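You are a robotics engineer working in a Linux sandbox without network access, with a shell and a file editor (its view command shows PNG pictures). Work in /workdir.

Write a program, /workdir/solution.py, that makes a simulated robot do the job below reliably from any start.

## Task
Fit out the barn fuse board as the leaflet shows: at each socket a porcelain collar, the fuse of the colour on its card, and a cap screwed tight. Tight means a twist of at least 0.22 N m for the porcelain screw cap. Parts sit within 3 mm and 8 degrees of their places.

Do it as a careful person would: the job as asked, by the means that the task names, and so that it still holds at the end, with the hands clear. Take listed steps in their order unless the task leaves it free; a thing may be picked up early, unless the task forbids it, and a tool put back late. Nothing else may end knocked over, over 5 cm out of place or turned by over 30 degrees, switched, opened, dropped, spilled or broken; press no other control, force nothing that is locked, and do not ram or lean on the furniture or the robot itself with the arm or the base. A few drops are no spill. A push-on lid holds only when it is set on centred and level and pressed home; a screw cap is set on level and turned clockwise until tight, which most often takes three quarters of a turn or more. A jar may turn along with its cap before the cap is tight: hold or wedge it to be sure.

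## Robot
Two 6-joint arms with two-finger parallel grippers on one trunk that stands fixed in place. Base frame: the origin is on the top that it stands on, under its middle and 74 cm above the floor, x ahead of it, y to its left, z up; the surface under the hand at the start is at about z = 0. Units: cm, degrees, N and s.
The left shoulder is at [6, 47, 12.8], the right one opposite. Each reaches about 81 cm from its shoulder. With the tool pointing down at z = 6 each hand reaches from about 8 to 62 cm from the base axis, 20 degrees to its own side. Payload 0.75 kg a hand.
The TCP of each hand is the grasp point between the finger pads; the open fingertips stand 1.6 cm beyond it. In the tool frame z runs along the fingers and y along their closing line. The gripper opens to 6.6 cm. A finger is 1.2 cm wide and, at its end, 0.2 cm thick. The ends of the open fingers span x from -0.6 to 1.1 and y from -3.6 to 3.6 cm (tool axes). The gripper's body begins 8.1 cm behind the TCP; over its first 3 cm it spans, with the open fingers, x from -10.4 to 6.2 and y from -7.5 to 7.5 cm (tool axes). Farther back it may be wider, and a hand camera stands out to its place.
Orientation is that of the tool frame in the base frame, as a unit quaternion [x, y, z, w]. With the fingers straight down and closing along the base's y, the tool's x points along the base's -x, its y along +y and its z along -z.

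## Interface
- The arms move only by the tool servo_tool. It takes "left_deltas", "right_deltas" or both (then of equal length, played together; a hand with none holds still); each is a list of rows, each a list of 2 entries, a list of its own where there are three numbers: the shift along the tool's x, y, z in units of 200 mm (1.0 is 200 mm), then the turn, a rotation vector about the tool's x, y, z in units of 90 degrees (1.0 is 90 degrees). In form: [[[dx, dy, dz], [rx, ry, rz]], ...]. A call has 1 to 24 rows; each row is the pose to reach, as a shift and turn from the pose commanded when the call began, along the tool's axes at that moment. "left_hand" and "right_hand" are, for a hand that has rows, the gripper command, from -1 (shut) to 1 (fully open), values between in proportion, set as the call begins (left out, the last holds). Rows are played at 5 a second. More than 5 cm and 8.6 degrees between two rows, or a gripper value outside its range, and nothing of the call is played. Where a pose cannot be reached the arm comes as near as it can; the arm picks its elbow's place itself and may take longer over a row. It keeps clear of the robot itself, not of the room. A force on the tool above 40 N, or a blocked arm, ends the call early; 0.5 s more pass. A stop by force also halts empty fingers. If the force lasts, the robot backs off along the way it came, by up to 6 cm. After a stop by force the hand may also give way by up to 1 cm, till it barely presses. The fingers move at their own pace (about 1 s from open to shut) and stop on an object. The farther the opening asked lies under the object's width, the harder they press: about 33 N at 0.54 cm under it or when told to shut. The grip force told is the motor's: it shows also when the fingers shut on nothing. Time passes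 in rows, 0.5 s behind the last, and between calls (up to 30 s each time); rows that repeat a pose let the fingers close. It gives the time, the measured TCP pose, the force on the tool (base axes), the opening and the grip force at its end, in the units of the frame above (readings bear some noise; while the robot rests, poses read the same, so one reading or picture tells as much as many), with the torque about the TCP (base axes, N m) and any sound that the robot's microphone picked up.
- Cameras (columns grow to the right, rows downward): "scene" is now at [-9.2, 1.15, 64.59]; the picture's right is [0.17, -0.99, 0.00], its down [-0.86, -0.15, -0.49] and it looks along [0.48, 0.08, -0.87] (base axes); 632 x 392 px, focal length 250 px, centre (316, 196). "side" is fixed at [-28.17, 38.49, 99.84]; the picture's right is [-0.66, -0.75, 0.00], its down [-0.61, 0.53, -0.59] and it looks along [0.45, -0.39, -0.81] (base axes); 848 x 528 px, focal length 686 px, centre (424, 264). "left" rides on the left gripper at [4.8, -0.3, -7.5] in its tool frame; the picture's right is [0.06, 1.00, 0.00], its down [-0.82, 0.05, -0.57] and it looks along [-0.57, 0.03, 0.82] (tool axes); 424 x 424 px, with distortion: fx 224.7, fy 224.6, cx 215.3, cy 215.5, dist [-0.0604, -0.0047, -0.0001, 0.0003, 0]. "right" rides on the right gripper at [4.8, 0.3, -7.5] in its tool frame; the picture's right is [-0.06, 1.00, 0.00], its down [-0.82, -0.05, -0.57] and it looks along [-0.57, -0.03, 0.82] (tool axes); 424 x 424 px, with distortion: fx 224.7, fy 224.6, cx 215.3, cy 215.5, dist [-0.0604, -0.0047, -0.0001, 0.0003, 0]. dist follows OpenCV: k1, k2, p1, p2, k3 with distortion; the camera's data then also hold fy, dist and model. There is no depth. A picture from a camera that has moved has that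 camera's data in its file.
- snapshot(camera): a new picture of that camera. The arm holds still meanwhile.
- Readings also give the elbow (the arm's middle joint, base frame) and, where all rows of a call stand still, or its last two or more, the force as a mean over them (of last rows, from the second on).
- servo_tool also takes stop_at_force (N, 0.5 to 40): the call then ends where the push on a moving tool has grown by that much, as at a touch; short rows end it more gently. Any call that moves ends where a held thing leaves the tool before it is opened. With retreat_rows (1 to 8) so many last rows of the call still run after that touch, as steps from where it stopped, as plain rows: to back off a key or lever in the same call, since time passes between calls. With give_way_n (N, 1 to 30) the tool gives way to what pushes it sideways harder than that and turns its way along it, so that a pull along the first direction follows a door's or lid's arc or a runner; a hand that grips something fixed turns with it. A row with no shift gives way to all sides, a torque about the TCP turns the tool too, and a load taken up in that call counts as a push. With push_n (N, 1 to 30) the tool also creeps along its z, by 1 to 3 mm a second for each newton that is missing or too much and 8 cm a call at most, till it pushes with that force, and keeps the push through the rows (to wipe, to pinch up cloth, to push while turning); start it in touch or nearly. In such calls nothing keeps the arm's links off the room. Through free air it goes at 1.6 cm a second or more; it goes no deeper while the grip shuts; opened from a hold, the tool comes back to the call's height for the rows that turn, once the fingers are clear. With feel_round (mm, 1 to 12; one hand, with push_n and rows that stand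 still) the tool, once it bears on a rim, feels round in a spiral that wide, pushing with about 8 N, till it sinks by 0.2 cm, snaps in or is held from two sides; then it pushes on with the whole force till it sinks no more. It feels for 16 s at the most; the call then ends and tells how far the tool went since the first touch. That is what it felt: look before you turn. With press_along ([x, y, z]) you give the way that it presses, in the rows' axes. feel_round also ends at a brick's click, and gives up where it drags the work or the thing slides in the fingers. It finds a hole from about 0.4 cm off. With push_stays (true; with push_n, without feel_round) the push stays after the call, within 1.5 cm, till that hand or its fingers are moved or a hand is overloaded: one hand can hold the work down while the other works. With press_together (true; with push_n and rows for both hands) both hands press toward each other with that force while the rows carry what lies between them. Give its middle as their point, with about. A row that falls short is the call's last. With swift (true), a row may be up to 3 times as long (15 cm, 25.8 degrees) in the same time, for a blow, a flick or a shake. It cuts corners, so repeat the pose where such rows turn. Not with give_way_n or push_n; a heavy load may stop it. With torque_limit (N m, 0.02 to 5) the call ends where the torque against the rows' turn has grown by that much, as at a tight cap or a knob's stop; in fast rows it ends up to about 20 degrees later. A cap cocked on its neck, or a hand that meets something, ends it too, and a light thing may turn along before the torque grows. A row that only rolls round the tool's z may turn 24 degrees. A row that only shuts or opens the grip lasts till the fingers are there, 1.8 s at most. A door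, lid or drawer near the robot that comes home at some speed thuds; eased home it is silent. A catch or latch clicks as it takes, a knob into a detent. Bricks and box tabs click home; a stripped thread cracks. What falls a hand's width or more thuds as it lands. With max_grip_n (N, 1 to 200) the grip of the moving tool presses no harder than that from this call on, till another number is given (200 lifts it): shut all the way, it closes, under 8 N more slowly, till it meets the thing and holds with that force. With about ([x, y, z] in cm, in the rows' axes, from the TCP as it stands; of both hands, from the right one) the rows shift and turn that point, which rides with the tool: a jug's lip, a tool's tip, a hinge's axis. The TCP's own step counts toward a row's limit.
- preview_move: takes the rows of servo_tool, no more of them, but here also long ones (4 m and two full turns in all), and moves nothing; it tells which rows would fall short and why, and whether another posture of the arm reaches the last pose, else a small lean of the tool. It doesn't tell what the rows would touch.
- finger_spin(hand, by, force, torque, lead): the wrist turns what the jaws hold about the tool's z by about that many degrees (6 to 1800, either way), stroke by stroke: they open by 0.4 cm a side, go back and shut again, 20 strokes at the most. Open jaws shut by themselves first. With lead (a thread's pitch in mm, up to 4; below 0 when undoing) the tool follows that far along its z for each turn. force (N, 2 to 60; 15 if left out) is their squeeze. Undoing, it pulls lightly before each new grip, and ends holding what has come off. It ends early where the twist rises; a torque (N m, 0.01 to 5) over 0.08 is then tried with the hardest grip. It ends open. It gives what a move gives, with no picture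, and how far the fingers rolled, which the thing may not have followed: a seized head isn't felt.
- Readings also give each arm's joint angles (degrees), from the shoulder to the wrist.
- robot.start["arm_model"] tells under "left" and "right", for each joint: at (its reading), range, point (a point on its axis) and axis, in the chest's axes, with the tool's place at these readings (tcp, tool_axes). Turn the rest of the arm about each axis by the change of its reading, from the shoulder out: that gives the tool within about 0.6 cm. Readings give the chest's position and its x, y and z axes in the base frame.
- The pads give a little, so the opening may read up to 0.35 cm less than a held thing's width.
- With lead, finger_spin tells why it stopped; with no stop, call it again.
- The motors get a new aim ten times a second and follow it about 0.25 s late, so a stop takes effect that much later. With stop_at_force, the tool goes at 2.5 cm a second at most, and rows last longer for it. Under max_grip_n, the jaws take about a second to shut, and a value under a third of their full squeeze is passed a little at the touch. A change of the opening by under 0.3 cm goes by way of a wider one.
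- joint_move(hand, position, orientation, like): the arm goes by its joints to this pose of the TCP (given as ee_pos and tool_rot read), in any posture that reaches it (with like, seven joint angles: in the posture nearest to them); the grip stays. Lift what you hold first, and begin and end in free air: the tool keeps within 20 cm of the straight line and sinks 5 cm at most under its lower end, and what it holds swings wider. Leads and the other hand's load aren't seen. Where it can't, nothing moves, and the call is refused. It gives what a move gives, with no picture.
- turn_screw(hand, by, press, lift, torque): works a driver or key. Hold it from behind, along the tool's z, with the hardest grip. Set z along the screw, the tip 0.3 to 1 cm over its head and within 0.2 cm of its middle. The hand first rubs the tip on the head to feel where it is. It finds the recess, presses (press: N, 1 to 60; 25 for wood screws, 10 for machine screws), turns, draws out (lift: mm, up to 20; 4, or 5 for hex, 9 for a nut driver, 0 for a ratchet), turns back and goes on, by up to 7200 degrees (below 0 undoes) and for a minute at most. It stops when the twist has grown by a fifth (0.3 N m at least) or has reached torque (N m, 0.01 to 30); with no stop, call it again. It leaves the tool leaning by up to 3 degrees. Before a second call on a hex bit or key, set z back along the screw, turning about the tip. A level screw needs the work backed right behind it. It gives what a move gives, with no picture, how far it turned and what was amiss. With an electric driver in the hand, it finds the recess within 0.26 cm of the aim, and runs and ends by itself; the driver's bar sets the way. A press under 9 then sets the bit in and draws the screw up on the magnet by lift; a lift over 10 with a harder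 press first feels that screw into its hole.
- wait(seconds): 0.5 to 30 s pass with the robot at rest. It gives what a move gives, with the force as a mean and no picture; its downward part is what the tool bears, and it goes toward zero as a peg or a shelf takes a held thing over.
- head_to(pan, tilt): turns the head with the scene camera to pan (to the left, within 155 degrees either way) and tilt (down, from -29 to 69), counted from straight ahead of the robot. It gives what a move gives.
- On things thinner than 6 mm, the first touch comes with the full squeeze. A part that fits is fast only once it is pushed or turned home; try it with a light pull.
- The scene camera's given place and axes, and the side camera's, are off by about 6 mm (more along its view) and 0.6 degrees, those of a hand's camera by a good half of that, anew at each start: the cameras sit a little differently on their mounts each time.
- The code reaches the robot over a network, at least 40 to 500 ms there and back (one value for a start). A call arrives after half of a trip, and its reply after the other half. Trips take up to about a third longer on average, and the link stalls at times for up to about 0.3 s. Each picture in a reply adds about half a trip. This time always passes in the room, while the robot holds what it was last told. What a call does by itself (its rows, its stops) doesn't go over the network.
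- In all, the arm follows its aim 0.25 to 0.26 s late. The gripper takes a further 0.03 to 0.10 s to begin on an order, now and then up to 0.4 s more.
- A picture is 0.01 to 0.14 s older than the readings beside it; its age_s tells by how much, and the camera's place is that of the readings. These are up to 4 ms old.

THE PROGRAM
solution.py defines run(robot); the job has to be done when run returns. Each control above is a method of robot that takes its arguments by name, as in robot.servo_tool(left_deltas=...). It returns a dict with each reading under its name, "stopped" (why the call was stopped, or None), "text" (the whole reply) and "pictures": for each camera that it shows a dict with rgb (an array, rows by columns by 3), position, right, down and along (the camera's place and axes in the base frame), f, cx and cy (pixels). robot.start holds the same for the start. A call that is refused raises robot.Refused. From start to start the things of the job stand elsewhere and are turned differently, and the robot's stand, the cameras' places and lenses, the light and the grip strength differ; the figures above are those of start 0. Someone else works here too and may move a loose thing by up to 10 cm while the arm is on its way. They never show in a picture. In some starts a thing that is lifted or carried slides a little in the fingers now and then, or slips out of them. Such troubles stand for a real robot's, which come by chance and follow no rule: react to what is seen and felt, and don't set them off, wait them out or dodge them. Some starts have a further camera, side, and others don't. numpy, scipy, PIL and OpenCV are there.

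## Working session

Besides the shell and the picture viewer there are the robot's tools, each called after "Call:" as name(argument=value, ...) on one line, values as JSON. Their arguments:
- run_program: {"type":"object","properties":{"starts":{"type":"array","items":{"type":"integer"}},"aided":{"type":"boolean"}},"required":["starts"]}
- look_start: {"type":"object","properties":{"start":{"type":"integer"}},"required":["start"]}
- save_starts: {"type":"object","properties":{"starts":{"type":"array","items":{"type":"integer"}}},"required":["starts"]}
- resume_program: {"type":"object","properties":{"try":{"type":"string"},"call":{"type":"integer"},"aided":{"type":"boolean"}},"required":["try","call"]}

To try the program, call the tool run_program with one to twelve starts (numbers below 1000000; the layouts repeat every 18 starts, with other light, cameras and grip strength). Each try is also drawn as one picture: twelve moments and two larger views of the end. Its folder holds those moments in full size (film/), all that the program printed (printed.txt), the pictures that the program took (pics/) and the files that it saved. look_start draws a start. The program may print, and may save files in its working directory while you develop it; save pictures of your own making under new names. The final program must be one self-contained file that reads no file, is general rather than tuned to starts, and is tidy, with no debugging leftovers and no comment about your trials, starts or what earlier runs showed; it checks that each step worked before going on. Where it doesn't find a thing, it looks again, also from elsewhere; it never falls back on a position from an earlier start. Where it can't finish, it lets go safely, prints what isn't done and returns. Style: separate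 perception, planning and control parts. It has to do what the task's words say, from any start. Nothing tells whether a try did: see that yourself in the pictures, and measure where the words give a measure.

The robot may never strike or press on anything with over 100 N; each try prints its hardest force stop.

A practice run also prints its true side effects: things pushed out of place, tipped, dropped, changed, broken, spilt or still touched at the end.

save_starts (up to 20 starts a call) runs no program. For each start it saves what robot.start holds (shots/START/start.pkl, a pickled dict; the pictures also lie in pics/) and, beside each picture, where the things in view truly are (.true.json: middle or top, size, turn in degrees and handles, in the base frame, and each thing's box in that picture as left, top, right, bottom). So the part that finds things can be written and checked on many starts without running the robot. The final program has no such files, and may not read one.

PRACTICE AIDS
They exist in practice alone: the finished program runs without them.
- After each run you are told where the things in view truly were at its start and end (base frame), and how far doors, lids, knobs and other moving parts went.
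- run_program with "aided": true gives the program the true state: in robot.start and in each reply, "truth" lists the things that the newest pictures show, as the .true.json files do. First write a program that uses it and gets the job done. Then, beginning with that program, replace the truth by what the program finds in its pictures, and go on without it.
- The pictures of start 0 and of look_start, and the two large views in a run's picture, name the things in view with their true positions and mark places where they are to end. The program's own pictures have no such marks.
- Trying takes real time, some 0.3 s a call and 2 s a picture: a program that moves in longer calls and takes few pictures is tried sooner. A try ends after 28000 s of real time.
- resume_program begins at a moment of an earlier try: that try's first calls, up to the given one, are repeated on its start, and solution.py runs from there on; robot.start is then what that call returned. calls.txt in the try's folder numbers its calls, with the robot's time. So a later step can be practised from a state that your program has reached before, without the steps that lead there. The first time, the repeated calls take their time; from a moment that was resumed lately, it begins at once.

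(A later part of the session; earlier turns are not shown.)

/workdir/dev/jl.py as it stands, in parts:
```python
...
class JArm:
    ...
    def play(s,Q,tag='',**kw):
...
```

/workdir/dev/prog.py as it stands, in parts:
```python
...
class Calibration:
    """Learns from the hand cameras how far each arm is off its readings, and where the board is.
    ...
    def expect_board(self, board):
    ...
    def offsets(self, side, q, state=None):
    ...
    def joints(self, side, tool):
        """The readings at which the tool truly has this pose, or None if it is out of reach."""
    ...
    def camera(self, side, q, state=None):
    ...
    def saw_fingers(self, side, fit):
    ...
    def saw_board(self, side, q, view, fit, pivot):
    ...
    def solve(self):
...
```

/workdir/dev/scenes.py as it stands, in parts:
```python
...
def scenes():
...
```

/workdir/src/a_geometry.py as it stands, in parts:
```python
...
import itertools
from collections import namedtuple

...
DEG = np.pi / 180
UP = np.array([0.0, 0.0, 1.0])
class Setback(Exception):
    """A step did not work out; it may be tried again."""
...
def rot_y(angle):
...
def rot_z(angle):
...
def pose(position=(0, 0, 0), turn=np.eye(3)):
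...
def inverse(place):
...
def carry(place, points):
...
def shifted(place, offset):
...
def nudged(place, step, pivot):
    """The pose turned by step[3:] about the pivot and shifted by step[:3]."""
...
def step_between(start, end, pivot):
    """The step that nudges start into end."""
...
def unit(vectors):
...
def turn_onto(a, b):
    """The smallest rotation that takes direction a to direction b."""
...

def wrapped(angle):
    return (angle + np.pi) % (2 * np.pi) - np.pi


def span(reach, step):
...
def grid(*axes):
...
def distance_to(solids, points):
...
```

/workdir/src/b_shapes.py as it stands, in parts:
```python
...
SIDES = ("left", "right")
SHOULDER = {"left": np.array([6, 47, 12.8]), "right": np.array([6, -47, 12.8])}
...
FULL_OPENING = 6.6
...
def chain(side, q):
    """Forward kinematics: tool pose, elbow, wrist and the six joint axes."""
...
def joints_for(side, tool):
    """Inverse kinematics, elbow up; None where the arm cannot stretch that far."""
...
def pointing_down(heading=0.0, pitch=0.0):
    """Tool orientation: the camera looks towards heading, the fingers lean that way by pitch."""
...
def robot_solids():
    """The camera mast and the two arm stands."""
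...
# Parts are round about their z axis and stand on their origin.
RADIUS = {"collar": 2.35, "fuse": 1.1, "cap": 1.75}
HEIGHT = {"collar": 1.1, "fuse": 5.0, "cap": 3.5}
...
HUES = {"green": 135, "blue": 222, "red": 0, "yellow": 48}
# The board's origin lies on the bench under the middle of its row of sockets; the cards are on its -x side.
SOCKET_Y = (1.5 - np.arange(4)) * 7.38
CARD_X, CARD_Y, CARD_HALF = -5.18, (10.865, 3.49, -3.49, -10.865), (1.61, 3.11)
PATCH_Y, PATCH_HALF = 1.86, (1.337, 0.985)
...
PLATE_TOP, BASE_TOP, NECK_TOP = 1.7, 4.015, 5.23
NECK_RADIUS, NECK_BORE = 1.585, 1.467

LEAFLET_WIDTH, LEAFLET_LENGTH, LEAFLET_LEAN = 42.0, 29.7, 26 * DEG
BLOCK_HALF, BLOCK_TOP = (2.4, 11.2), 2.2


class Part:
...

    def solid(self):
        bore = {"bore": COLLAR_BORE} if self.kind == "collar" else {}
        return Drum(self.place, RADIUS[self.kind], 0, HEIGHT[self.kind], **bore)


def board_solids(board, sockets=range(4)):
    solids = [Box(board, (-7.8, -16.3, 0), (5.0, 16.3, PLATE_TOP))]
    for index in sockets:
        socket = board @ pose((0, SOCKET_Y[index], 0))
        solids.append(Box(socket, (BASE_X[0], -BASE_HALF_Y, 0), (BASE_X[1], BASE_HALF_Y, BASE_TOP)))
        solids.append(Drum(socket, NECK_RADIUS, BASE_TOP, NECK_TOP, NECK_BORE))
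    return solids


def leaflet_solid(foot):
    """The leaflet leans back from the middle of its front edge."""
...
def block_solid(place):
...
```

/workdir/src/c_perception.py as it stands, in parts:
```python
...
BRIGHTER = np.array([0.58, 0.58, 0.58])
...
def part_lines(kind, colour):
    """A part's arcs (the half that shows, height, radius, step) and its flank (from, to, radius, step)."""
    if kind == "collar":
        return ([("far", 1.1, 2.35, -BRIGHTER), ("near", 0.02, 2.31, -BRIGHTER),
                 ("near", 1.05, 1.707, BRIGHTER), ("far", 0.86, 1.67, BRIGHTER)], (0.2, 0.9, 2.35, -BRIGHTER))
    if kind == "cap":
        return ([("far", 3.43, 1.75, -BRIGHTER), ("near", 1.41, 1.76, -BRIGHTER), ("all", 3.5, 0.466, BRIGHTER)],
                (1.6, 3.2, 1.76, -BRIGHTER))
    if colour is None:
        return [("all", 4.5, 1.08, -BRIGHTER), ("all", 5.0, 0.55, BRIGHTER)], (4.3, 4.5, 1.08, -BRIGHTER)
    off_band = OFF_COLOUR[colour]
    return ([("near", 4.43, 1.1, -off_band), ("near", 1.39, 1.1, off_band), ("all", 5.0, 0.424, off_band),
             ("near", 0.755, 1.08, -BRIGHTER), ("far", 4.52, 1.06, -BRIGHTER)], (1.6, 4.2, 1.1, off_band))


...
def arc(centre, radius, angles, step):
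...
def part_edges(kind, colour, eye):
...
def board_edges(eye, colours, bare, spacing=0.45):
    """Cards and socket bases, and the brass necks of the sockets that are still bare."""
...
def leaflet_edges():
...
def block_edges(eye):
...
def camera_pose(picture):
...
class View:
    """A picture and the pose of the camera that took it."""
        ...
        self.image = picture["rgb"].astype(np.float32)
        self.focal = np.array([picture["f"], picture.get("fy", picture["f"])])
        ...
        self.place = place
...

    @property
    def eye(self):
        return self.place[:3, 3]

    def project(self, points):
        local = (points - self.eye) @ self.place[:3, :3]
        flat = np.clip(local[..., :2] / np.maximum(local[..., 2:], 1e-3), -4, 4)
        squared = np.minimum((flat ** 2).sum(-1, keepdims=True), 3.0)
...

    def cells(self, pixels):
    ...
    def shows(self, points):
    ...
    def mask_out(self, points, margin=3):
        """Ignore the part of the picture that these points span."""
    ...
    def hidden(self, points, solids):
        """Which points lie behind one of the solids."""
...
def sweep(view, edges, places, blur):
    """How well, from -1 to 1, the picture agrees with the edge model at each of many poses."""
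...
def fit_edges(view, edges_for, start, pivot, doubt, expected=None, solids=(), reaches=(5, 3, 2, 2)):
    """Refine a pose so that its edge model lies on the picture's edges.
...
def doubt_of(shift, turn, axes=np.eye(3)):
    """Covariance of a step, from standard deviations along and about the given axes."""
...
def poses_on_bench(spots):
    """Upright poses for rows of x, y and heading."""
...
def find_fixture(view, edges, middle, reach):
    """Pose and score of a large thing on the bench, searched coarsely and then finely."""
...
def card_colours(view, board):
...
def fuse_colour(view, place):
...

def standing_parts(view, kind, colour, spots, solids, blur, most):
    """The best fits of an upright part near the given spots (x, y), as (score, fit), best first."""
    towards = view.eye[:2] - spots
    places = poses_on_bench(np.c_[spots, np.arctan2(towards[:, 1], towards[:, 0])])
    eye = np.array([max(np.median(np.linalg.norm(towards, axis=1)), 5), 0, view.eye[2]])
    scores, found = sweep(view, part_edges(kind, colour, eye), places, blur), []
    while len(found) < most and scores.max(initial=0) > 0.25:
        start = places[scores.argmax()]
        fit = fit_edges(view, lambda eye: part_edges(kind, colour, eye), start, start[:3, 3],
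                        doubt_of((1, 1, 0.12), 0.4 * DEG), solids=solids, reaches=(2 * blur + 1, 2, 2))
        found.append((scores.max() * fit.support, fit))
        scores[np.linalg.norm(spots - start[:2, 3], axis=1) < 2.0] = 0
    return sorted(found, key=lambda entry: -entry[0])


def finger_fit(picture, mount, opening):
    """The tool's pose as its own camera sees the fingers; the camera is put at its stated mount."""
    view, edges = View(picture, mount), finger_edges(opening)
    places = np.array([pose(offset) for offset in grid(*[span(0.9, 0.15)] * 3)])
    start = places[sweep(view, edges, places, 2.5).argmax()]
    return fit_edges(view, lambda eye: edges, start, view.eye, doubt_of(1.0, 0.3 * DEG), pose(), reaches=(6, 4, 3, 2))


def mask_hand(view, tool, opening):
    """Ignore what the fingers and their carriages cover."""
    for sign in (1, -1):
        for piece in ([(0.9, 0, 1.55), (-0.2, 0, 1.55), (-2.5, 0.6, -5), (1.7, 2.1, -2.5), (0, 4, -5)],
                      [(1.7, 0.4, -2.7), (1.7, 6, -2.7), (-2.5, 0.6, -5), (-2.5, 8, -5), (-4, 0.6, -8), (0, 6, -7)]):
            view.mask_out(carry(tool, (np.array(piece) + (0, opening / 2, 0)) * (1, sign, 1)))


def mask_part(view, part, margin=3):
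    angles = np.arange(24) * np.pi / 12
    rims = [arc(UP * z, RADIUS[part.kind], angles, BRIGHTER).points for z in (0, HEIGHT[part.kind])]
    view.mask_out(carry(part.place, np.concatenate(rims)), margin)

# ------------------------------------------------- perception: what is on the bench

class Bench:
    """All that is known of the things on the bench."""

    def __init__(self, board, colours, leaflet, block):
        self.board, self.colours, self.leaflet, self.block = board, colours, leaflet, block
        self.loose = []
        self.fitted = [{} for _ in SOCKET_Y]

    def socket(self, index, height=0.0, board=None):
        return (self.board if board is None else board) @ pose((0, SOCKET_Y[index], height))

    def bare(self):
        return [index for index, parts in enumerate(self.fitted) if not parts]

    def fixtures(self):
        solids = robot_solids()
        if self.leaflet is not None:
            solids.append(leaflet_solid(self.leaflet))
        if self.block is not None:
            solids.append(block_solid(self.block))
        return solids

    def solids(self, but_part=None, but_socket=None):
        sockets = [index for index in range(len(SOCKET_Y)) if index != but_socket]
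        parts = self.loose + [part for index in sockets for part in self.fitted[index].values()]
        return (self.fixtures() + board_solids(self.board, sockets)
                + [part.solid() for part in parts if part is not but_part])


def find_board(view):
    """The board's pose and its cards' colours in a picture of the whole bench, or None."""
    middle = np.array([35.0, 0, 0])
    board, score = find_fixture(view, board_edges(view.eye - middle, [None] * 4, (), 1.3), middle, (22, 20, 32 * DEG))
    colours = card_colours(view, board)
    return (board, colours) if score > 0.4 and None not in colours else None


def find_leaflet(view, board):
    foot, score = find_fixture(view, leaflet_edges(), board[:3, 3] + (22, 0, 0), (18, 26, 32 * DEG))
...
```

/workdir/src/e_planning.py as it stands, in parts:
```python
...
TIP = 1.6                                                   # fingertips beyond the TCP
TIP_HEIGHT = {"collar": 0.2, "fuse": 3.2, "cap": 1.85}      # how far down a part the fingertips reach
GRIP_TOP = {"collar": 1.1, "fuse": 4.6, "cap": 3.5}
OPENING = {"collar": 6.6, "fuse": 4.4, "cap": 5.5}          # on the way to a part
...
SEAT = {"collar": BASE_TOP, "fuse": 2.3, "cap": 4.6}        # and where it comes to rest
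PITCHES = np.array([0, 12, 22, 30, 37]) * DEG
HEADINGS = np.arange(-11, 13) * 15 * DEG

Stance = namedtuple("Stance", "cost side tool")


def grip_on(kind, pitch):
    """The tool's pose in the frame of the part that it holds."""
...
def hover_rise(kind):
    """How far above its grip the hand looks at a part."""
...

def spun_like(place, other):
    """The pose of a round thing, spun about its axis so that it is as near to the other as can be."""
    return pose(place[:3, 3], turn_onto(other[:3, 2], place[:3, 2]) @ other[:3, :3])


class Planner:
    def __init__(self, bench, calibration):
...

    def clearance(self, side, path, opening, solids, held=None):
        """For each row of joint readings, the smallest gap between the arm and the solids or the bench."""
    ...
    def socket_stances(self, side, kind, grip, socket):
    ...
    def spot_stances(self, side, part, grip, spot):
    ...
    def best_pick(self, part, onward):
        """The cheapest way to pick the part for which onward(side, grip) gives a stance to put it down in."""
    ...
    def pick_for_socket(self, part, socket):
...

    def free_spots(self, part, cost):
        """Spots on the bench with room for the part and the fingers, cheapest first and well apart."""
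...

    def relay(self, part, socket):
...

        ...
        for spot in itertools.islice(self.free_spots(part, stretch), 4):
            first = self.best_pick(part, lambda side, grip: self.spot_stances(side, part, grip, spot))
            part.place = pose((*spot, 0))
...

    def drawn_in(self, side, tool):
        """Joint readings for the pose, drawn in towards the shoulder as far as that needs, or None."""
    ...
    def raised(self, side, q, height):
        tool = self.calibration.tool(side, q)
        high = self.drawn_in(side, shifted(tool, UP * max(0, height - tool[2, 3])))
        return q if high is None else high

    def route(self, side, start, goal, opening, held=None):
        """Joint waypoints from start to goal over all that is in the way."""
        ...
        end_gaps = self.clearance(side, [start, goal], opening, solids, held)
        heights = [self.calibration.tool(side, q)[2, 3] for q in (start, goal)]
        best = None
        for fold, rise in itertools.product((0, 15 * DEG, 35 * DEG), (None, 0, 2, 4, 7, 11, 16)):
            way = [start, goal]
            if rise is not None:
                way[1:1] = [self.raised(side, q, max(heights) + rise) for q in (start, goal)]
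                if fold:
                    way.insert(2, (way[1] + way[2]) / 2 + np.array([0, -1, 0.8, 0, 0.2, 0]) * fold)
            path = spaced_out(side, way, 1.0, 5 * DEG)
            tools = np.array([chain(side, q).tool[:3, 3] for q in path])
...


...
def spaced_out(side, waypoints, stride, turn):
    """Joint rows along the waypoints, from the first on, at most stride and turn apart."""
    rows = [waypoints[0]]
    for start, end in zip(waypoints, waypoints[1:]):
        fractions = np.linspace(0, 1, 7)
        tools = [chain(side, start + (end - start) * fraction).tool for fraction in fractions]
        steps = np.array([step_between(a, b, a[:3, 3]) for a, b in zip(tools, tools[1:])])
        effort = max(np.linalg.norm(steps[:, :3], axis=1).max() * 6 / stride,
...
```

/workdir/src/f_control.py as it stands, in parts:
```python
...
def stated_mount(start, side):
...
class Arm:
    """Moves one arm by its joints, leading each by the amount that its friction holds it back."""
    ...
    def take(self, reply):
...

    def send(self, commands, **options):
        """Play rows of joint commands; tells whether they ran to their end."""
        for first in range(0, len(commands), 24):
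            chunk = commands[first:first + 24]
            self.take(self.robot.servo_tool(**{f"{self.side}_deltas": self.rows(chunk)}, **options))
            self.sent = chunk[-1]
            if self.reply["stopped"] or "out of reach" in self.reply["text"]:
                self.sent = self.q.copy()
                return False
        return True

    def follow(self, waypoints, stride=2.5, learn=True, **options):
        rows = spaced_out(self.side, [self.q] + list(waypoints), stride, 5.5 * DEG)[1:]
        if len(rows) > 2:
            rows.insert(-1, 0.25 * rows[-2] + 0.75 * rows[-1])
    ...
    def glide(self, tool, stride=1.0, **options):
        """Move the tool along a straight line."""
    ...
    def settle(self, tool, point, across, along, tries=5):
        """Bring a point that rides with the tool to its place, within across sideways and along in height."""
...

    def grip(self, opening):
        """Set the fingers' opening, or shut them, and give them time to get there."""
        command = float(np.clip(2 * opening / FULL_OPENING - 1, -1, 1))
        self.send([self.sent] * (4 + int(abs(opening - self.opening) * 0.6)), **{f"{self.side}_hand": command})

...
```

```bash
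cd /workdir && python - <<'E'
s=open('src/c_perception.py').read()
# fuse model: colour edges only
s=s.replace('''    if colour is None:
        return [("all", 4.5, 1.08, -BRIGHTER), ("all", 5.0, 0.55, BRIGHTER)], (4.3, 4.5, 1.08, -BRIGHTER)
''','')
s=s.replace('''("near", 0.755, 1.08, -BRIGHTER), ("far", 4.52, 1.06, -BRIGHTER)], (1.6''','''("near", 0.755, 1.08, -BRIGHTER)], (1.6''')
i=s.index('def standing_parts');j=s.index('def finger_fit')
s=s[:i]+'''def standing_parts(view, kind, colour, spots, solids, blur, most):
    """The best fits of an upright part near the given spots (x, y), as (score, fit), best first."""
    towards = view.eye[:2] - spots
    places = poses_on_bench(np.c_[spots, np.arctan2(towards[:, 1], towards[:, 0])])
    slants = np.rint(np.arctan2(np.linalg.norm(towards, axis=1), view.eye[2]) / (8 * DEG))
    scores, found = np.zeros(len(spots)), []
    for slant in np.unique(slants):
        eye = view.eye[2] * np.array([np.tan(max(slant, 1) * 8 * DEG), 0, 1])
        scores[slants == slant] = sweep(view, part_edges(kind, colour, eye), places[slants == slant], blur)
    while len(found) < most and scores.max(initial=0) > 0.12:
        start = places[scores.argmax()]
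        fit = fit_edges(view, lambda eye: part_edges(kind, colour, eye), start, start[:3, 3],
                        doubt_of((1, 1, 0.12), 0.4 * DEG), solids=solids, reaches=(2 * blur + 1, 2, 2))
        found.append((scores.max() * fit.support, fit))
        scores[np.linalg.norm(spots - start[:2, 3], axis=1) < 2.0] = 0
    return sorted(found, key=lambda entry: -entry[0])


def fit_part(view, part, pivot, doubt, steps, solids=()):
    """Fit a part about its expected pose; if that gives little support, from the best of the steps away from it."""
    def edges_for(eye):
        return part_edges(part.kind, part.colour, eye)

    fit = fit_edges(view, edges_for, part.place, pivot, doubt, solids=solids, reaches=(7, 4, 3, 2, 2))
    if fit.support < 0.7:
        places = np.array([nudged(part.place, step, pivot) for step in steps])
        start = places[sweep(view, edges_for(carry(inverse(part.place), view.eye)), places, 2.5).argmax()]
        other = fit_edges(view, edges_for, start, pivot, doubt, solids=solids, reaches=(7, 4, 3, 2, 2))
        fit = other if other.support > fit.support + 0.05 else fit
    seen = fit.support > 0.5 and fit.count >= 25 and (not part.colour or fuse_colour(view, fit.place) == part.colour)
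    return spun_like(fit.place, part.place) if seen else None


'''+s[j:]
i=s.index('# ------------------------------------------------- perception: what is on the bench')
s=s[:i]+'''# ------------------------------------------------- perception: what is on the bench

# The score from which a part in a wide view counts as found.
SURE_SCORE = {"cap": 0.55, "collar": 0.45, "green": 0.1, "blue": 0.18, "red": 0.38, "yellow": 0.45}


class Bench:
    """All that is known of the things on the bench."""

    def __init__(self, board, colours, leaflet, block):
        self.board, self.colours, self.leaflet, self.block = board, colours, leaflet, block
        self.loose = []
        self.fitted = [{} for _ in SOCKETS]
        self.tight = set()

    def socket(self, index, height=0.0):
        return self.board @ pose((0, SOCKET_Y[index], height))

    def bare(self):
        return [index for index in SOCKETS if not self.fitted[index]]

    def sort_for(self, kind, socket):
        return self.colours[socket] if kind == "fuse" else kind

    def wanted(self):
        return Counter(self.sort_for(kind, socket) for socket in SOCKETS for kind in KINDS
                       if kind not in self.fitted[socket])

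    def fixed_solids(self, but_socket=None):
        sockets = [index for index in SOCKETS if index != but_socket]
        solids = robot_solids() + board_solids(self.board, sockets)
        solids += [part.solid() for index in sockets for part in self.fitted[index].values()]
        if self.leaflet is not None:
            solids.append(leaflet_solid(self.leaflet))
        if self.block is not None:
            solids.append(block_solid(self.block))
        return solids

    def solids(self, but_part=None, but_socket=None):
        return self.fixed_solids(but_socket) + [part.solid() for part in self.loose if part is not but_part]


def find_board(view):
    """The board's pose and its cards' colours in a picture of the whole bench, or None."""
    middle = np.array([35.0, 0, 0])
    board, score = find_fixture(view, board_edges(view.eye - middle, [None] * 4, (), 1.3), middle, (22, 20, 32 * DEG))
    colours = card_colours(view, board)
    return (board, colours) if score > 0.4 and None not in colours else None


def align_on_board(view, bench):
    """Shift a wide view's camera so that it sees the board where it is known to be."""
    middle = np.r_[bench.board[:2, 3], np.arctan2(bench.board[1, 0], bench.board[0, 0])]
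    edges = board_edges(carry(inverse(bench.board), view.eye), bench.colours, (), 1.3)
    board, score = find_fixture(view, edges, middle, (4, 4, 0))
    if score > 0.35:
        view.place = bench.board @ inverse(board) @ view.place


def find_leaflet(view, board):
    foot, score = find_fixture(view, leaflet_edges(), board[:3, 3] * (1, 1, 0) + (22, 0, 0), (18, 26, 32 * DEG))
    return foot if score > 0.45 else None


def find_block(view, board):
    middle = board[:3, 3] * (1, 1, 0) + (-13, 8, 0)
    place, score = find_fixture(view, block_edges(view.eye - middle), middle, (12, 22, 32 * DEG))
    return place if score > 0.3 else None


def small_features(view, channel):
    """What stands out of a picture's channel in patches no wider than a fuse."""
    size = int(3.5 * view.focal[0] / (view.eye[2] - 4)) | 1
    smooth = cv2.GaussianBlur(channel, (0, 0), size / 25)
    return cv2.morphologyEx(smooth, cv2.MORPH_TOPHAT, np.ones((size, size), np.uint8)) * view.clear


def fuse_scores(view, colour, places):
    """How much each pose looks like a fuse of this colour, by its white top and its coloured band and dot."""
    hue, saturation, value = cv2.split(cv2.cvtColor(view.image / 255, cv2.COLOR_RGB2HSV))
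    likeness = np.clip(2 - np.abs(wrapped((hue - HUES[colour]) * DEG)) / (18 * DEG), 0, 1)
    tint = np.minimum(small_features(view, likeness * saturation ** 2 * np.minimum(value / 0.15, 1)) / 0.45, 1)
    white = np.minimum(small_features(view, np.log(view.image.min(2) + 40)) / 0.6, 1)
    around = arc(0, 1, np.arange(12) * np.pi / 6, UP).points
    band = np.concatenate([around * RADIUS["fuse"] + UP * z for z in (1.7, 2.6, 3.5)])
    likely = np.max([tint[view.cells(view.project(places[:, :3, 3] + places[:, :3, 2] * z))] for z in (3, 5)], 0) > 0.1
    turns, feet = places[likely, :3, :3].transpose(0, 2, 1), places[likely, None, :3, 3]

    def share(channel, points, normals):
        points = points @ turns + feet
        weights = np.maximum((unit(view.eye - points) * (normals @ turns)).sum(-1), 0)
        return (weights * channel[view.cells(view.project(points))]).sum(1), weights.sum(1) + 1e-6

    coloured = np.add(share(tint, band, np.tile(around, (3, 1))), share(tint, [UP * HEIGHT["fuse"]], [1.5 * UP]))
    top = share(white, around * 0.85 + UP * 4.7, unit(around + 2 * UP))
    scores = np.zeros(len(places))
    scores[likely] = coloured[0] / coloured[1] * top[0] / top[1]
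    return scores


def in_front_of(view, top, solids):
    """Whether the line of sight through a part's top goes on into a solid, which may pass for the part."""
    beyond = top + unit(top - view.eye) * np.arange(0, 6, 0.4)[:, None]
    return bool((distance_to(solids, beyond[beyond[:, 2] > PLATE_TOP + 0.7]) < 0).any())


def find_loose_parts(view, bench):
    """What may be parts on the bench in a wide view, as (sureness, part); from a sureness of 1 a part is taken as found."""
    solids, found = bench.fixed_solids(), []
    spots = grid(np.arange(-14, 72, 0.35), span(64, 0.35))
    spots = spots[view.shows(np.c_[spots, np.full(len(spots), 2.0)])]
    spots = spots[distance_to(solids, np.c_[spots, np.ones(len(spots))]) > 0.3]
    for kind in ("cap", "collar"):
        for score, fit in standing_parts(view, kind, None, spots, solids, 1.0, 8):
            top = carry(fit.place, UP * HEIGHT[kind])
            if not view.hidden(top[None], solids)[0] and not in_front_of(view, top, solids):
                found.append((score / SURE_SCORE[kind], Part(kind, fit.place)))
                if score > SURE_SCORE[kind]:
                    spots = spots[np.linalg.norm(spots - fit.place[:2, 3], axis=1) > RADIUS[kind] + 0.5]
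    for y in CARD_Y:
        view.mask_out(carry(bench.board, grid((-1.3, 1.3), (-1, 1), [0]) + (CARD_X, y + PATCH_Y, PLATE_TOP)), 1)
    places = poses_on_bench(np.c_[spots, np.zeros(len(spots))])
    for colour in HUES:
        scores = fuse_scores(view, colour, places)
        for _ in range(3 if len(spots) else 0):
            fuse = Part("fuse", places[scores.argmax()], colour)
            if not view.hidden(carry(fuse.place, [UP * 4.5]), solids)[0]:
                found.append((scores.max() / SURE_SCORE[colour], fuse))
            scores[np.linalg.norm(spots - fuse.place[:2, 3], axis=1) < 4] = 0
    return found


def surest_parts(found, wanted):
    """The parts to believe in among sightings, and whether all that are wanted were found for sure."""
    parts, lacking, sure = [], Counter(wanted), True
    for sureness, part in sorted(found, key=lambda entry: -entry[0]):
        apart = all(np.linalg.norm((part.middle - other.middle)[:2]) > 0.8 * (RADIUS[part.kind] + RADIUS[other.kind]) + 0.4
                    for other in parts)
        if apart and sureness > (0.5 if lacking[part.sort] > 0 else 1.4 if part.kind != "fuse" else 3.0):
            parts.append(part)
            sure &= sureness >= 1
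            lacking[part.sort] -= 1
    return parts, sure and not +lacking
'''
open('src/c_perception.py','w').write(s)

s=open('src/a_geometry.py').read()
s=s.replace('from collections import namedtuple','from collections import Counter, namedtuple')
s=s.replace('''def wrapped(''','''def spun_like(place, other):
    """The pose of a round thing, spun about its axis so that it is as near to the other as can be."""
    return pose(place[:3, 3], turn_onto(other[:3, 2], place[:3, 2]) @ other[:3, :3])


def wrapped(''')
open('src/a_geometry.py','w').write(s)

s=open('src/b_shapes.py').read()
s=s.replace('RADIUS = {"collar"','KINDS = ("collar", "fuse", "cap")\nRADIUS = {"collar"')
s=s.replace('SOCKET_Y = (1.5','SOCKETS = range(4)\nSOCKET_Y = (1.5')
s=s.replace('def board_solids(board, sockets=range(4)):','def board_solids(board, sockets):')
s=s.replace('''    @property
    def middle''','''    @property
    def sort(self):
        """Parts of one sort can stand in for each other."""
        return self.colour or self.kind

    @property
    def middle''')
s=s.replace('''NECK_RADIUS, NECK_BORE = 1.585, 1.467
''','''NECK_RADIUS, NECK_BORE = 1.585, 1.467
RIM = {"collar": NECK_TOP, "fuse": NECK_TOP, "cap": 7.2}    # height of a part's foot where it can first touch
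SEAT = {"collar": 4.17, "fuse": 2.15, "cap": 5.28}          # and where it comes to rest
CAP_HOME, THREAD_PITCH = 4.2, 0.365                         # a tight cap's foot
''')
open('src/b_shapes.py','w').write(s)

s=open('src/e_planning.py').read()
i=s.index('RIM = {');j=s.index('PITCHES =');s=s[:i]+s[j:]
s=s.replace('"fuse": 3.2, "cap": 1.85}     ','"fuse": 3.4, "cap": 1.85}     ')
i=s.index('def spun_like');j=s.index('class Planner');s=s[:i]+s[j:]
s=s.replace('''    def free_spots(''','''    def screwing(self, socket):
        """The arm, the tool's pose on the cap, and the wrist angles between which it has room to turn."""
        cap, solids = self.bench.socket(socket, SEAT["cap"]), self.bench.solids(but_socket=socket)
        sides = sorted(SIDES, key=lambda side: np.linalg.norm(cap[:2, 3] - SHOULDER[side][:2]))
        for lean, side in itertools.product(np.arange(0, 8, 1.5) * DEG, sides):
            x, y, _ = cap[:3, 3] - SHOULDER[side]
            tool = pose(carry(cap, grip_on("cap", 0)[:3, 3]), pointing_down(np.arctan2(y, x), lean))
            path = [self.calibration.joints(side, shifted(tool, UP * z)) for z in (-1.2, 0, hover_rise("cap"))]
            if all(q is not None for q in path):
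                rolls = span(165 * DEG, 15 * DEG)
                gaps = self.clearance(side, [np.r_[path[0][:5], roll] for roll in rolls], OPENING["cap"], solids)
                runs = [list(run) for clear, run in itertools.groupby(zip(rolls, gaps > 0.2), lambda x: x[1]) if clear]
                longest = max(runs, key=len, default=[])
                if len(longest) > 4:
                    return Screwing(side, tool[:3, 2], longest[0][0], longest[-1][0])
        raise Setback("neither hand can turn the cap")

    def free_spots(''')
s=s.replace('''"""The arm, the tool's pose on the cap, and''','''"""The arm, its tool's axis on the cap, and''')
s=s.replace('''Stance = namedtuple("Stance", "cost side tool")''','''Stance = namedtuple("Stance", "cost side tool")
Screwing = namedtuple("Screwing", "side axis first last")''')
s=s.replace('''        heights = [self.calibration.tool(side, q)[2, 3] for q in (start, goal)]
        best = None
        for fold, rise in itertools.product((0, 15 * DEG, 35 * DEG), (None, 0, 2, 4, 7, 11, 16)):
            way = [start, goal]
            if rise is not None:
                way[1:1] = [self.raised(side, q, max(heights) + rise) for q in (start, goal)]
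                if fold:
                    way.insert(2, (way[1] + way[2]) / 2 + np.array([0, -1, 0.8, 0, 0.2, 0]) * fold)
''','''        ends = np.array([self.calibration.tool(side, q)[:3, 3] for q in (start, goal)])
        far = np.linalg.norm(ends[0, :2] - ends[1, :2]) > 4
        lowest = (HEIGHT["fuse"] + (6.5 if held else 3.5)) * far
        heights = [lowest] + [max(lowest, *ends[:, 2]) + rise for rise in (0, 2, 4, 7, 11, 16)]
        best = None
        for fold, height in itertools.product((0, 15 * DEG, 35 * DEG), heights):
            way = [start, self.raised(side, start, height), self.raised(side, goal, height), goal]
            if fold:
                way.insert(2, (way[1] + way[2]) / 2 + np.array([0, -1, 0.8, 0, 0.2, 0]) * fold)
''')
s=s.replace('''        high = self.drawn_in(side, shifted(tool, UP * max(0, height - tool[2, 3])))
        return q if high is None else high''','''        high = self.drawn_in(side, shifted(tool, UP * (height - tool[2, 3]))) if height > tool[2, 3] else None
        return q if high is None else high''')
s=s.replace('''    for start, end in zip(waypoints, waypoints[1:]):
        fractions''','''    for start, end in zip(waypoints, waypoints[1:]):
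        if start is end:
            continue
        fractions''')
open('src/e_planning.py','w').write(s)

s=open('src/f_control.py').read()
s=s.replace('''        rows = spaced_out(self.side, [self.q] + list(waypoints), stride, 5.5 * DEG)[1:]
''','''        rows = spaced_out(self.side, [self.q.copy()] + list(waypoints), stride, 5.5 * DEG)[1:]
''')
s=s.replace('''    def grip(self, opening):''','''    def roll(self, angle, step, pitch=0.0, **options):
        """Turn the wrist alone, advancing by pitch for each full turn; tells whether nothing stopped it."""
        calls = int(abs(angle) / (24 * step)) + 1
        for _ in range(calls):
            turns = np.linspace(0, angle / calls, int(abs(angle) / calls / step) + 2)[1:]
            rows = [[[0, 0, float(turn * pitch / (2 * np.pi) / 20)], [0, 0, float(turn / (90 * DEG))]] for turn in turns]
            goal = chain(self.side, self.sent).tool @ pose(UP * rows[-1][0][2] * 20, rot_z(turns[-1]))
            if not self.play(rows, joints_for(self.side, goal), **options):
                return False
        return True

    @property
    def twist(self):
        """The torque with which the wrist turns clockwise, seen from behind the tool."""
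        return -float(np.dot(self.reply[f"{self.side}_ft_torque"], self.tool[:3, 2]))

    def holds(self, kind):
        return abs(self.opening - 2 * RADIUS[kind] + 0.1) < 0.4

    def grip(self, opening):''')
s=s.replace('''    def send(self, commands, **options):
        """Play rows of joint commands; tells whether they ran to their end."""
        for first in range(0, len(commands), 24):
            chunk = commands[first:first + 24]
            self.take(self.robot.servo_tool(**{f"{self.side}_deltas": self.rows(chunk)}, **options))
            self.sent = chunk[-1]
            if self.reply["stopped"] or "out of reach" in self.reply["text"]:
                self.sent = self.q.copy()
                return False
        return True
''','''    def play(self, rows, last, **options):
        """Play rows that end at the joint command last; tells whether they ran to their end."""
        self.take(self.robot.servo_tool(**{f"{self.side}_deltas": rows}, **options))
        ran = not self.reply["stopped"] and "out of reach" not in self.reply["text"]
        self.sent = last if ran and last is not None else self.q.copy()
        return ran

    def send(self, commands, **options):
        chunks = [commands[first:first + 24] for first in range(0, len(commands), 24)]
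        return all(self.play(self.rows(chunk), chunk[-1], **options) for chunk in chunks)

    def fingers(self, opening):
        return {f"{self.side}_hand": float(np.clip(2 * opening / FULL_OPENING - 1, -1, 1))}
''')
s=s.replace('''        command = float(np.clip(2 * opening / FULL_OPENING - 1, -1, 1))
        self.send([self.sent] * (4 + int(abs(opening - self.opening) * 0.6)), **{f"{self.side}_hand": command})''','''        self.send([self.sent] * (4 + int(abs(opening - self.opening) * 0.6)), **self.fingers(opening))''')
open('src/f_control.py','w').write(s)
E
cat > src/g_job.py <<'E'


# ------------------------------------------------------------------- the job

HEAD_POSES = ((0, 63), (18, 58), (-18, 58), (0, 69), (0, 50))
# Views of the board for calibration: place along it, heading (both towards the arm's own side), pitch, range.
CALIBRATION_VIEWS = ((5, 0, 0, 23), (3, -35, 25, 19), (9, 30, 0, 16), (-3, -55, 28, 18), (8, 0, -14, 17),
                     (6, -70, 6, 16), (0, -20, 15, 15))
# Places (x, and y towards the arm's own side) over which a hand's camera looks for parts.
LOOKOUTS = ((45, 38), (46, 14), (26, 6), (14, 22))
TIGHT_TWIST = 0.42      # N m at the motor: the 0.22 N m that is asked, the wrist's friction and a margin
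TRIES = 5


class Job:
    def __init__(self, robot):
        self.robot = robot
        self.calibration = Calibration({side: stated_mount(robot.start, side) for side in SIDES})
        self.arms = {side: Arm(robot, side, self.calibration) for side in SIDES}
        self.bench = self.planner = None
        self.busy = None
        self.misses = []

    # Moving about

    def rest_joints(self, side):
        return joints_for(side, pose((27, SHOULDER[side][1], 22), pointing_down()))

    def travel(self, arm, q, opening=None):
        if q is None:
            raise Setback(f"the {arm.side} arm cannot reach there")
        if self.busy not in (None, arm):
            self.park()
        self.busy = arm
        way = self.planner.route(arm.side, arm.q, q, max(arm.opening, opening or 0), arm.held)
        arm.follow(way, **(arm.fingers(opening) if opening else {}))

    def travel_to(self, arm, tool, opening=None):
        self.travel(arm, self.calibration.joints(arm.side, tool), opening)

    def park(self):
        if self.busy:
            self.travel(self.busy, self.rest_joints(self.busy.side))
            self.busy = None

    def lift(self, arm, rise):
        arm.follow([self.planner.raised(arm.side, arm.q, arm.tool[2, 3] + rise * k / 3) for k in (1, 2, 3)], 1.5)

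    # Looking

    def scene_view(self, head):
        self.robot.head_to(pan=head[0], tilt=head[1])
        picture = self.robot.snapshot(camera="scene")["pictures"]["scene"]
        return View(picture, camera_pose(picture))

    def prepare(self):
        """Find the board and calibrate both arms on it."""
        for arm in self.arms.values():
            rest = chain(arm.side, self.rest_joints(arm.side)).tool
            arm.glide(shifted(rest, UP * max(0, arm.tool[2, 3] - rest[2, 3])), 2.0, **arm.fingers(FULL_OPENING))
        for head in HEAD_POSES:
            view = self.scene_view(head)
            if found := find_board(view):
                break
        else:
            raise Setback("the fuse board was not found")
        board, colours = found
        self.bench = Bench(board, colours, find_leaflet(view, board), find_block(view, board))
        self.planner = Planner(self.bench, self.calibration)
        self.calibration.expect_board(board)
        for arm in self.arms.values():
            self.calibrate(arm)
        self.bench.leaflet, self.bench.block = (None if place is None else self.bench.board @ inverse(board) @ place
                                                for place in (self.bench.leaflet, self.bench.block))

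    def calibrate(self, arm):
        own, seen = np.sign(SHOULDER[arm.side][1]), 0
        for along, heading, pitch, distance in CALIBRATION_VIEWS:
            turn = pointing_down(own * heading * DEG, pitch * DEG)
            sight = turn @ rot_y(-17 * DEG) @ UP
            eye = carry(self.bench.board, (-2.5, own * along, 3)) - sight * (distance if seen else 23)
            tool = pose(eye - turn @ self.calibration.mounts[arm.side][:3, 3], turn)
            q = self.planner.drawn_in(arm.side, tool)
            if q is None or self.planner.clearance(arm.side, [q], arm.opening, self.bench.solids())[0] < 2.5:
                continue
            self.travel(arm, q)
            picture = arm.picture()
            fingers = finger_fit(picture, self.calibration.mounts[arm.side], arm.opening)
            if fingers.support > 0.55:
                self.calibration.saw_fingers(arm.side, fingers)
            seen += self.see_board(arm, arm.view(picture), search=3.5 if seen < 4 else 1.5) is not None
        if seen < 3:
            raise Setback(f"the {arm.side} hand's camera did not find the board")

    def see_board(self, arm, view, search=0.0):
        """The board's pose as this view has it, or None if too little of it shows."""
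        bench, expected = self.bench, self.bench.board
        pivot = carry(expected, np.clip(carry(inverse(expected), arm.tool[:3, 3]), (-4, -12, 0), (0, 12, NECK_TOP)))

        def edges_for(eye):
            return board_edges(eye, bench.colours, bench.bare())

        start = expected
        if search:
            edges = board_edges(carry(inverse(expected), view.eye), bench.colours, bench.bare(), 1.0)
            steps = grid(span(search, 0.3), span(search, 0.3), [0], [0], [0], span(8 * DEG, 2.5 * DEG))
            places = np.array([nudged(expected, step, pivot) for step in steps])
            start = places[sweep(view, edges, places, 3.0).argmax()]
        fit = fit_edges(view, edges_for, start, pivot, doubt_of(1.0, 3 * DEG) if search else doubt_of(0.3, DEG),
                        solids=bench.solids(), reaches=(10, 7, 4, 3, 2, 2) if search else (5, 3, 2, 2))
        if fit.support < 0.5 or fit.count < 45:
            return None
        self.calibration.saw_board(arm.side, arm.q, view, fit, pivot)
        seen = inverse(view.place) @ fit.place
        view.place, bench.board = self.calibration.camera(arm.side, arm.q), self.calibration.board()
        prior = np.linalg.inv(doubt_of(0.1, 0.3 * DEG))
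        step = np.linalg.solve(fit.information + prior,
                               fit.information @ step_between(bench.board, view.place @ seen, pivot))
        return nudged(bench.board, step, pivot)

    def overviews(self):
        """Wide views of the bench: from the head, and then from the hands."""
        self.park()
        for index in range(len(HEAD_POSES)):
            view = self.scene_view(HEAD_POSES[(len(self.misses) + index) % len(HEAD_POSES)])
            align_on_board(view, self.bench)
            yield view
        for arm, (x, y) in itertools.product(self.arms.values(), LOOKOUTS):
            shoulder = SHOULDER[arm.side]
            spot = np.array([x, y * np.sign(shoulder[1]), 21])
            q = self.planner.drawn_in(arm.side, pose(spot, pointing_down(np.arctan2(*(spot - shoulder)[1::-1]), 15 * DEG)))
            if q is not None and self.planner.clearance(arm.side, [q], FULL_OPENING, self.bench.solids())[0] > 3:
                self.travel(arm, q, FULL_OPENING)
                yield arm.view()

    def survey(self):
        """List the loose parts; what a hand has looked for in vain counts for less."""
        found = []
        for view in self.overviews():
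            for sureness, part in find_loose_parts(view, self.bench):
                misses = sum(miss.sort == part.sort and np.linalg.norm(miss.middle - part.middle) < 2.5
                             for miss in self.misses)
                found.append((sureness * 0.6 ** misses, part))
            self.bench.loose, complete = surest_parts(found, self.bench.wanted())
            if complete:
                return

    def see_standing(self, view, part, reach):
        """Bring a standing part's place up to date, within reach of where it was thought to be."""
        spots = part.place[:2, 3] + grid(*[span(reach, 0.18)] * 2)
        solids = self.bench.solids(but_part=part)
        spots = spots[distance_to(solids, np.c_[spots, np.full(len(spots), 0.5)]) > 0]
        for _, fit in standing_parts(view, part.kind, part.colour, spots, solids, 2.0, 3):
            if fit.support > 0.55 and fit.count > 25 and (not part.colour or fuse_colour(view, fit.place) == part.colour):
                part.place = fit.place
                return
        self.misses.append(part)
        raise Setback(f"the {part} is not where it stood")

    def see_held(self, arm, view, solids=()):
        """Measure where the held part sits in the fingers."""
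        held, tool = arm.held, arm.tool
        doubt = doubt_of((0.4, 0.08, 0.4), np.array([1.5, 8, 1.5]) * DEG, tool[:3, :3])
        slides = grid(span(1.0, 0.2), [0], span(1.4, 0.2), [0], span(30 * DEG, 5 * DEG), [0])
        place = fit_part(view, held.moved(tool), carry(tool, UP), doubt,
                         slides @ np.kron(np.eye(2), tool[:3, :3].T), solids)
        if place is None or not arm.holds(held.kind):
            raise Setback(f"the {held} is not seen in the fingers")
        held.place = inverse(tool) @ place

    def see_fitted(self, arm, socket, part):
        """Where a part that was let go at a socket is, in the socket's frame; part.place is brought up to date."""
        view = arm.view()
        solids = self.bench.solids(but_part=part)
        steps = grid(span(0.6, 0.2), span(0.6, 0.2), np.arange(-1.2, 3.3, 0.2), [0], [0], [0])
        place = fit_part(view, part, part.middle, doubt_of((0.2, 0.2, 0.6), 3 * DEG), steps, solids)
        if place is None:
            raise Setback(f"the {part} is not seen at its socket")
        part.place = place
        return inverse(self.bench.socket(socket)) @ place

    def aim(self, arm, socket):
        """Look at the held part and the board; gives the socket's pose."""
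        view = arm.view()
        self.see_held(arm, view, self.bench.fixed_solids())
        mask_part(view, arm.held.moved(arm.tool))
        board = self.see_board(arm, view)
        return (self.bench.board if board is None else board) @ pose((0, SOCKET_Y[socket], 0))

    # Handling

    def pick(self, part, choose):
        """Take hold of a part and lift it; choose gives the stance for the part as it stands."""
        kind = part.kind
        for _ in range(3):
            stance, planned = choose(), part.place
            if stance is None:
                raise Setback(f"no hand can take the {part} where it is")
            arm, grip = self.arms[stance.side], inverse(pose(planned[:3, 3])) @ stance.tool
            self.travel_to(arm, shifted(stance.tool, UP * hover_rise(kind)), OPENING[kind])
            self.see_standing(arm.view(), part, 3.5)
            if np.linalg.norm((part.place - planned)[:2, 3]) < 1.0:
                break
        else:
            raise Setback(f"the {part} does not stay in one place")
        goal = pose(part.place[:3, 3]) @ grip
        arm.settle(shifted(goal, UP * (hover_rise(kind) - 1.2)), UP, 0.2, 0.3, 2)
        arm.settle(shifted(goal, UP * 0.3), UP, 0.2, 0.3, 1)
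        self.see_standing(arm.view(), part, 0.9)
        arm.settle(pose(part.place[:3, 3]) @ grip, UP, 0.12, 0.12, 4)
        arm.grip(0)
        if not arm.holds(kind):
            raise Setback(f"the fingers did not close on the {part}")
        self.bench.loose.remove(part)
        arm.held = Part(kind, spun_like(inverse(arm.tool) @ part.place, inverse(grip_on(kind, 0))), part.colour)
        arm.held.place[1, 3] = 0
        self.lift(arm, hover_rise(kind))
        self.see_held(arm, arm.view())
        return arm

    def let_go(self, arm):
        """Ease the push, open the fingers and lift them clear; gives the part where it was left."""
        arm.glide(shifted(arm.tool, UP * 0.03), learn=False)
        part, arm.held = arm.held.moved(arm.tool), None
        arm.grip(2 * RADIUS[part.kind] + 1.2)
        self.lift(arm, hover_rise(part.kind) - 0.8)
        return part

    def put_down(self, arm, spots):
        """Stand the held part on the first of the spots that the hand can get to."""
        held = arm.held
        stances = next(filter(None, (self.planner.spot_stances(arm.side, held, inverse(held.place), spot)
                                     for spot in spots)), None)
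        if stances is None:
            raise Setback(f"there is no place to put the {held} down")
        spot = stances[0].tool @ held.place
        self.travel_to(arm, shifted(stances[0].tool, UP * hover_rise(held.kind)))
        self.see_held(arm, arm.view())
        arm.settle(shifted(spot, UP * 0.4) @ inverse(held.place), held.place[:3, 3], 0.2, 0.2, 2)
        arm.glide(shifted(spot, UP * -0.35) @ inverse(held.place), 0.25, learn=False)
        part = self.let_go(arm)
        self.bench.loose.append(part)
        self.see_standing(arm.view(), part, 1.5)
        return part

    def press_in(self, arm, axis, height):
        """Lower the held part's foot along the socket's axis; tells whether it got down to the height."""
        def tool_at(offset):
            return shifted(axis, offset) @ inverse(arm.held.place)

        def down():
            return (arm.tool @ arm.held.place)[2, 3] - axis[2, 3] < height + 0.25

        arm.glide(tool_at(UP * (height - 0.45)), 0.25, learn=False)
        for radius in (0.25, 0.45):
            if not down():
                stuck = (arm.tool @ arm.held.place)[2, 3] - axis[2, 3]
                ring = arc(UP * max(height - 0.45, stuck - 0.6), radius, np.arange(9) * np.pi / 4, UP).points
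                way = [self.calibration.joints(arm.side, tool_at(offset)) for offset in (*ring, UP * (height - 0.45))]
                arm.follow([q for q in way if q is not None] or [arm.q], 0.2, learn=False)
        return down()

    def insert(self, arm, socket):
        """Set the held part on its seat, let go of it and check that it is there."""
        held, kind = arm.held, arm.held.kind
        stances = self.planner.socket_stances(arm.side, kind, inverse(held.place), socket)
        if not stances:
            raise Setback(f"the {held} cannot be set on its socket as it is held")
        facing = stances[0].tool @ held.place
        self.travel_to(arm, shifted(spun_like(self.bench.socket(socket), facing), UP * (RIM[kind] + 1.4)) @ inverse(held.place))
        for _ in range(4):
            for rise, across in ((0.5, 0.12), (0.35, 0.07)):
                axis = spun_like(self.aim(arm, socket), facing)
                arm.settle(shifted(axis, UP * (RIM[kind] + rise)) @ inverse(held.place), held.place[:3, 3], across, 0.2, 4)
            stages = [SEAT[kind]] if kind == "collar" else [RIM[kind] - 0.8, SEAT[kind]]
            if all(self.press_in(arm, axis, height) for height in stages):
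                break
            self.lift(arm, RIM[kind] + 0.8 - (arm.tool @ held.place)[2, 3])
        else:
            raise Setback(f"the {held} does not go onto its socket")
        part = self.let_go(arm)
        part.place = self.bench.socket(socket, SEAT[kind])
        seen = self.see_fitted(arm, socket, part)
        if np.linalg.norm(seen[:2, 3]) > 0.5 or abs(seen[2, 3] - SEAT[kind]) > 0.45 or seen[2, 2] < np.cos(9 * DEG):
            raise Setback(f"the {part} is not on its seat")
        self.bench.fitted[socket][kind] = Part(kind, self.bench.socket(socket, SEAT[kind]), part.colour)

    def fit(self, kind, socket):
        """Bring a part to its socket, by way of a spot on the bench if no hand can do it in one go."""
        parts = [part for part in self.bench.loose if part.sort == self.bench.sort_for(kind, socket)]
        if not parts:
            raise Setback(f"no {kind} for this socket was found")
        stances = [self.planner.pick_for_socket(part, socket) for part in parts]
        cost, part = min(((stance.cost if stance else np.inf, part) for stance, part in zip(stances, parts)),
                         key=lambda entry: entry[0])
        relay = self.planner.relay(part, socket) if cost > 7 else None
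        if relay and relay[0].cost + 3 < cost:
            spot = relay[1]
            arm = self.pick(part, lambda: self.planner.pick_for_spot(part, spot))
            part = self.put_down(arm, [spot])
        self.insert(self.pick(part, lambda: self.planner.pick_for_socket(part, socket)), socket)

    def tighten(self, socket):
        """Screw a cap down stroke by stroke, until it takes the twist and is seen to be home."""
        plan, cap = self.planner.screwing(socket), self.bench.fitted[socket]["cap"]
        arm, opening = self.arms[plan.side], 2 * RADIUS["cap"] + 1.5
        self.travel(arm, self.planner.on_cap(plan, cap, hover_rise("cap") - 0.5), opening)
        for _ in range(3 + int(5 * 2 * np.pi / (plan.last - plan.first))):
            height = self.see_fitted(arm, socket, cap)[2, 3]
            arm.settle(self.calibration.tool(arm.side, self.planner.on_cap(plan, cap, 0)), UP, 0.1, 0.2, 4)
            arm.grip(0)
            if not arm.holds("cap"):
                raise Setback("the fingers did not close on the cap")
            if height > SEAT["cap"] - 0.2:
                arm.glide(shifted(arm.tool, UP * -0.3), learn=False)
            tight = self.turn_cap(arm, plan.last)
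            arm.send([np.r_[arm.sent[:5], arm.q[5]]])
            arm.grip(opening)
            if tight:
                self.lift(arm, hover_rise("cap") - 0.8)
                cap.place = self.bench.socket(socket, CAP_HOME)
                if self.see_fitted(arm, socket, cap)[2, 3] > CAP_HOME + 0.4:
                    raise Setback("the cap jams before it is home")
                self.bench.tight.add(socket)
                return
            arm.roll(plan.first - arm.q[5], 20 * DEG)
        raise Setback("the cap does not get tight")

    def turn_cap(self, arm, last):
        """Turn the gripped cap until the wrist is at the angle last, or the cap is tight; tells whether it is."""
        while last - arm.q[5] > 12 * DEG:
            if arm.roll(last - 6 * DEG - arm.q[5], 6 * DEG, THREAD_PITCH, torque_limit=0.2):
                return False
            stopped_at = arm.q[5]
            for _ in range(12):
                arm.send([arm.sent + np.r_[np.zeros(5), DEG]] * 3)
                if arm.twist > TIGHT_TWIST:
                    return True
                if arm.q[5] > stopped_at + 6 * DEG:
                    break
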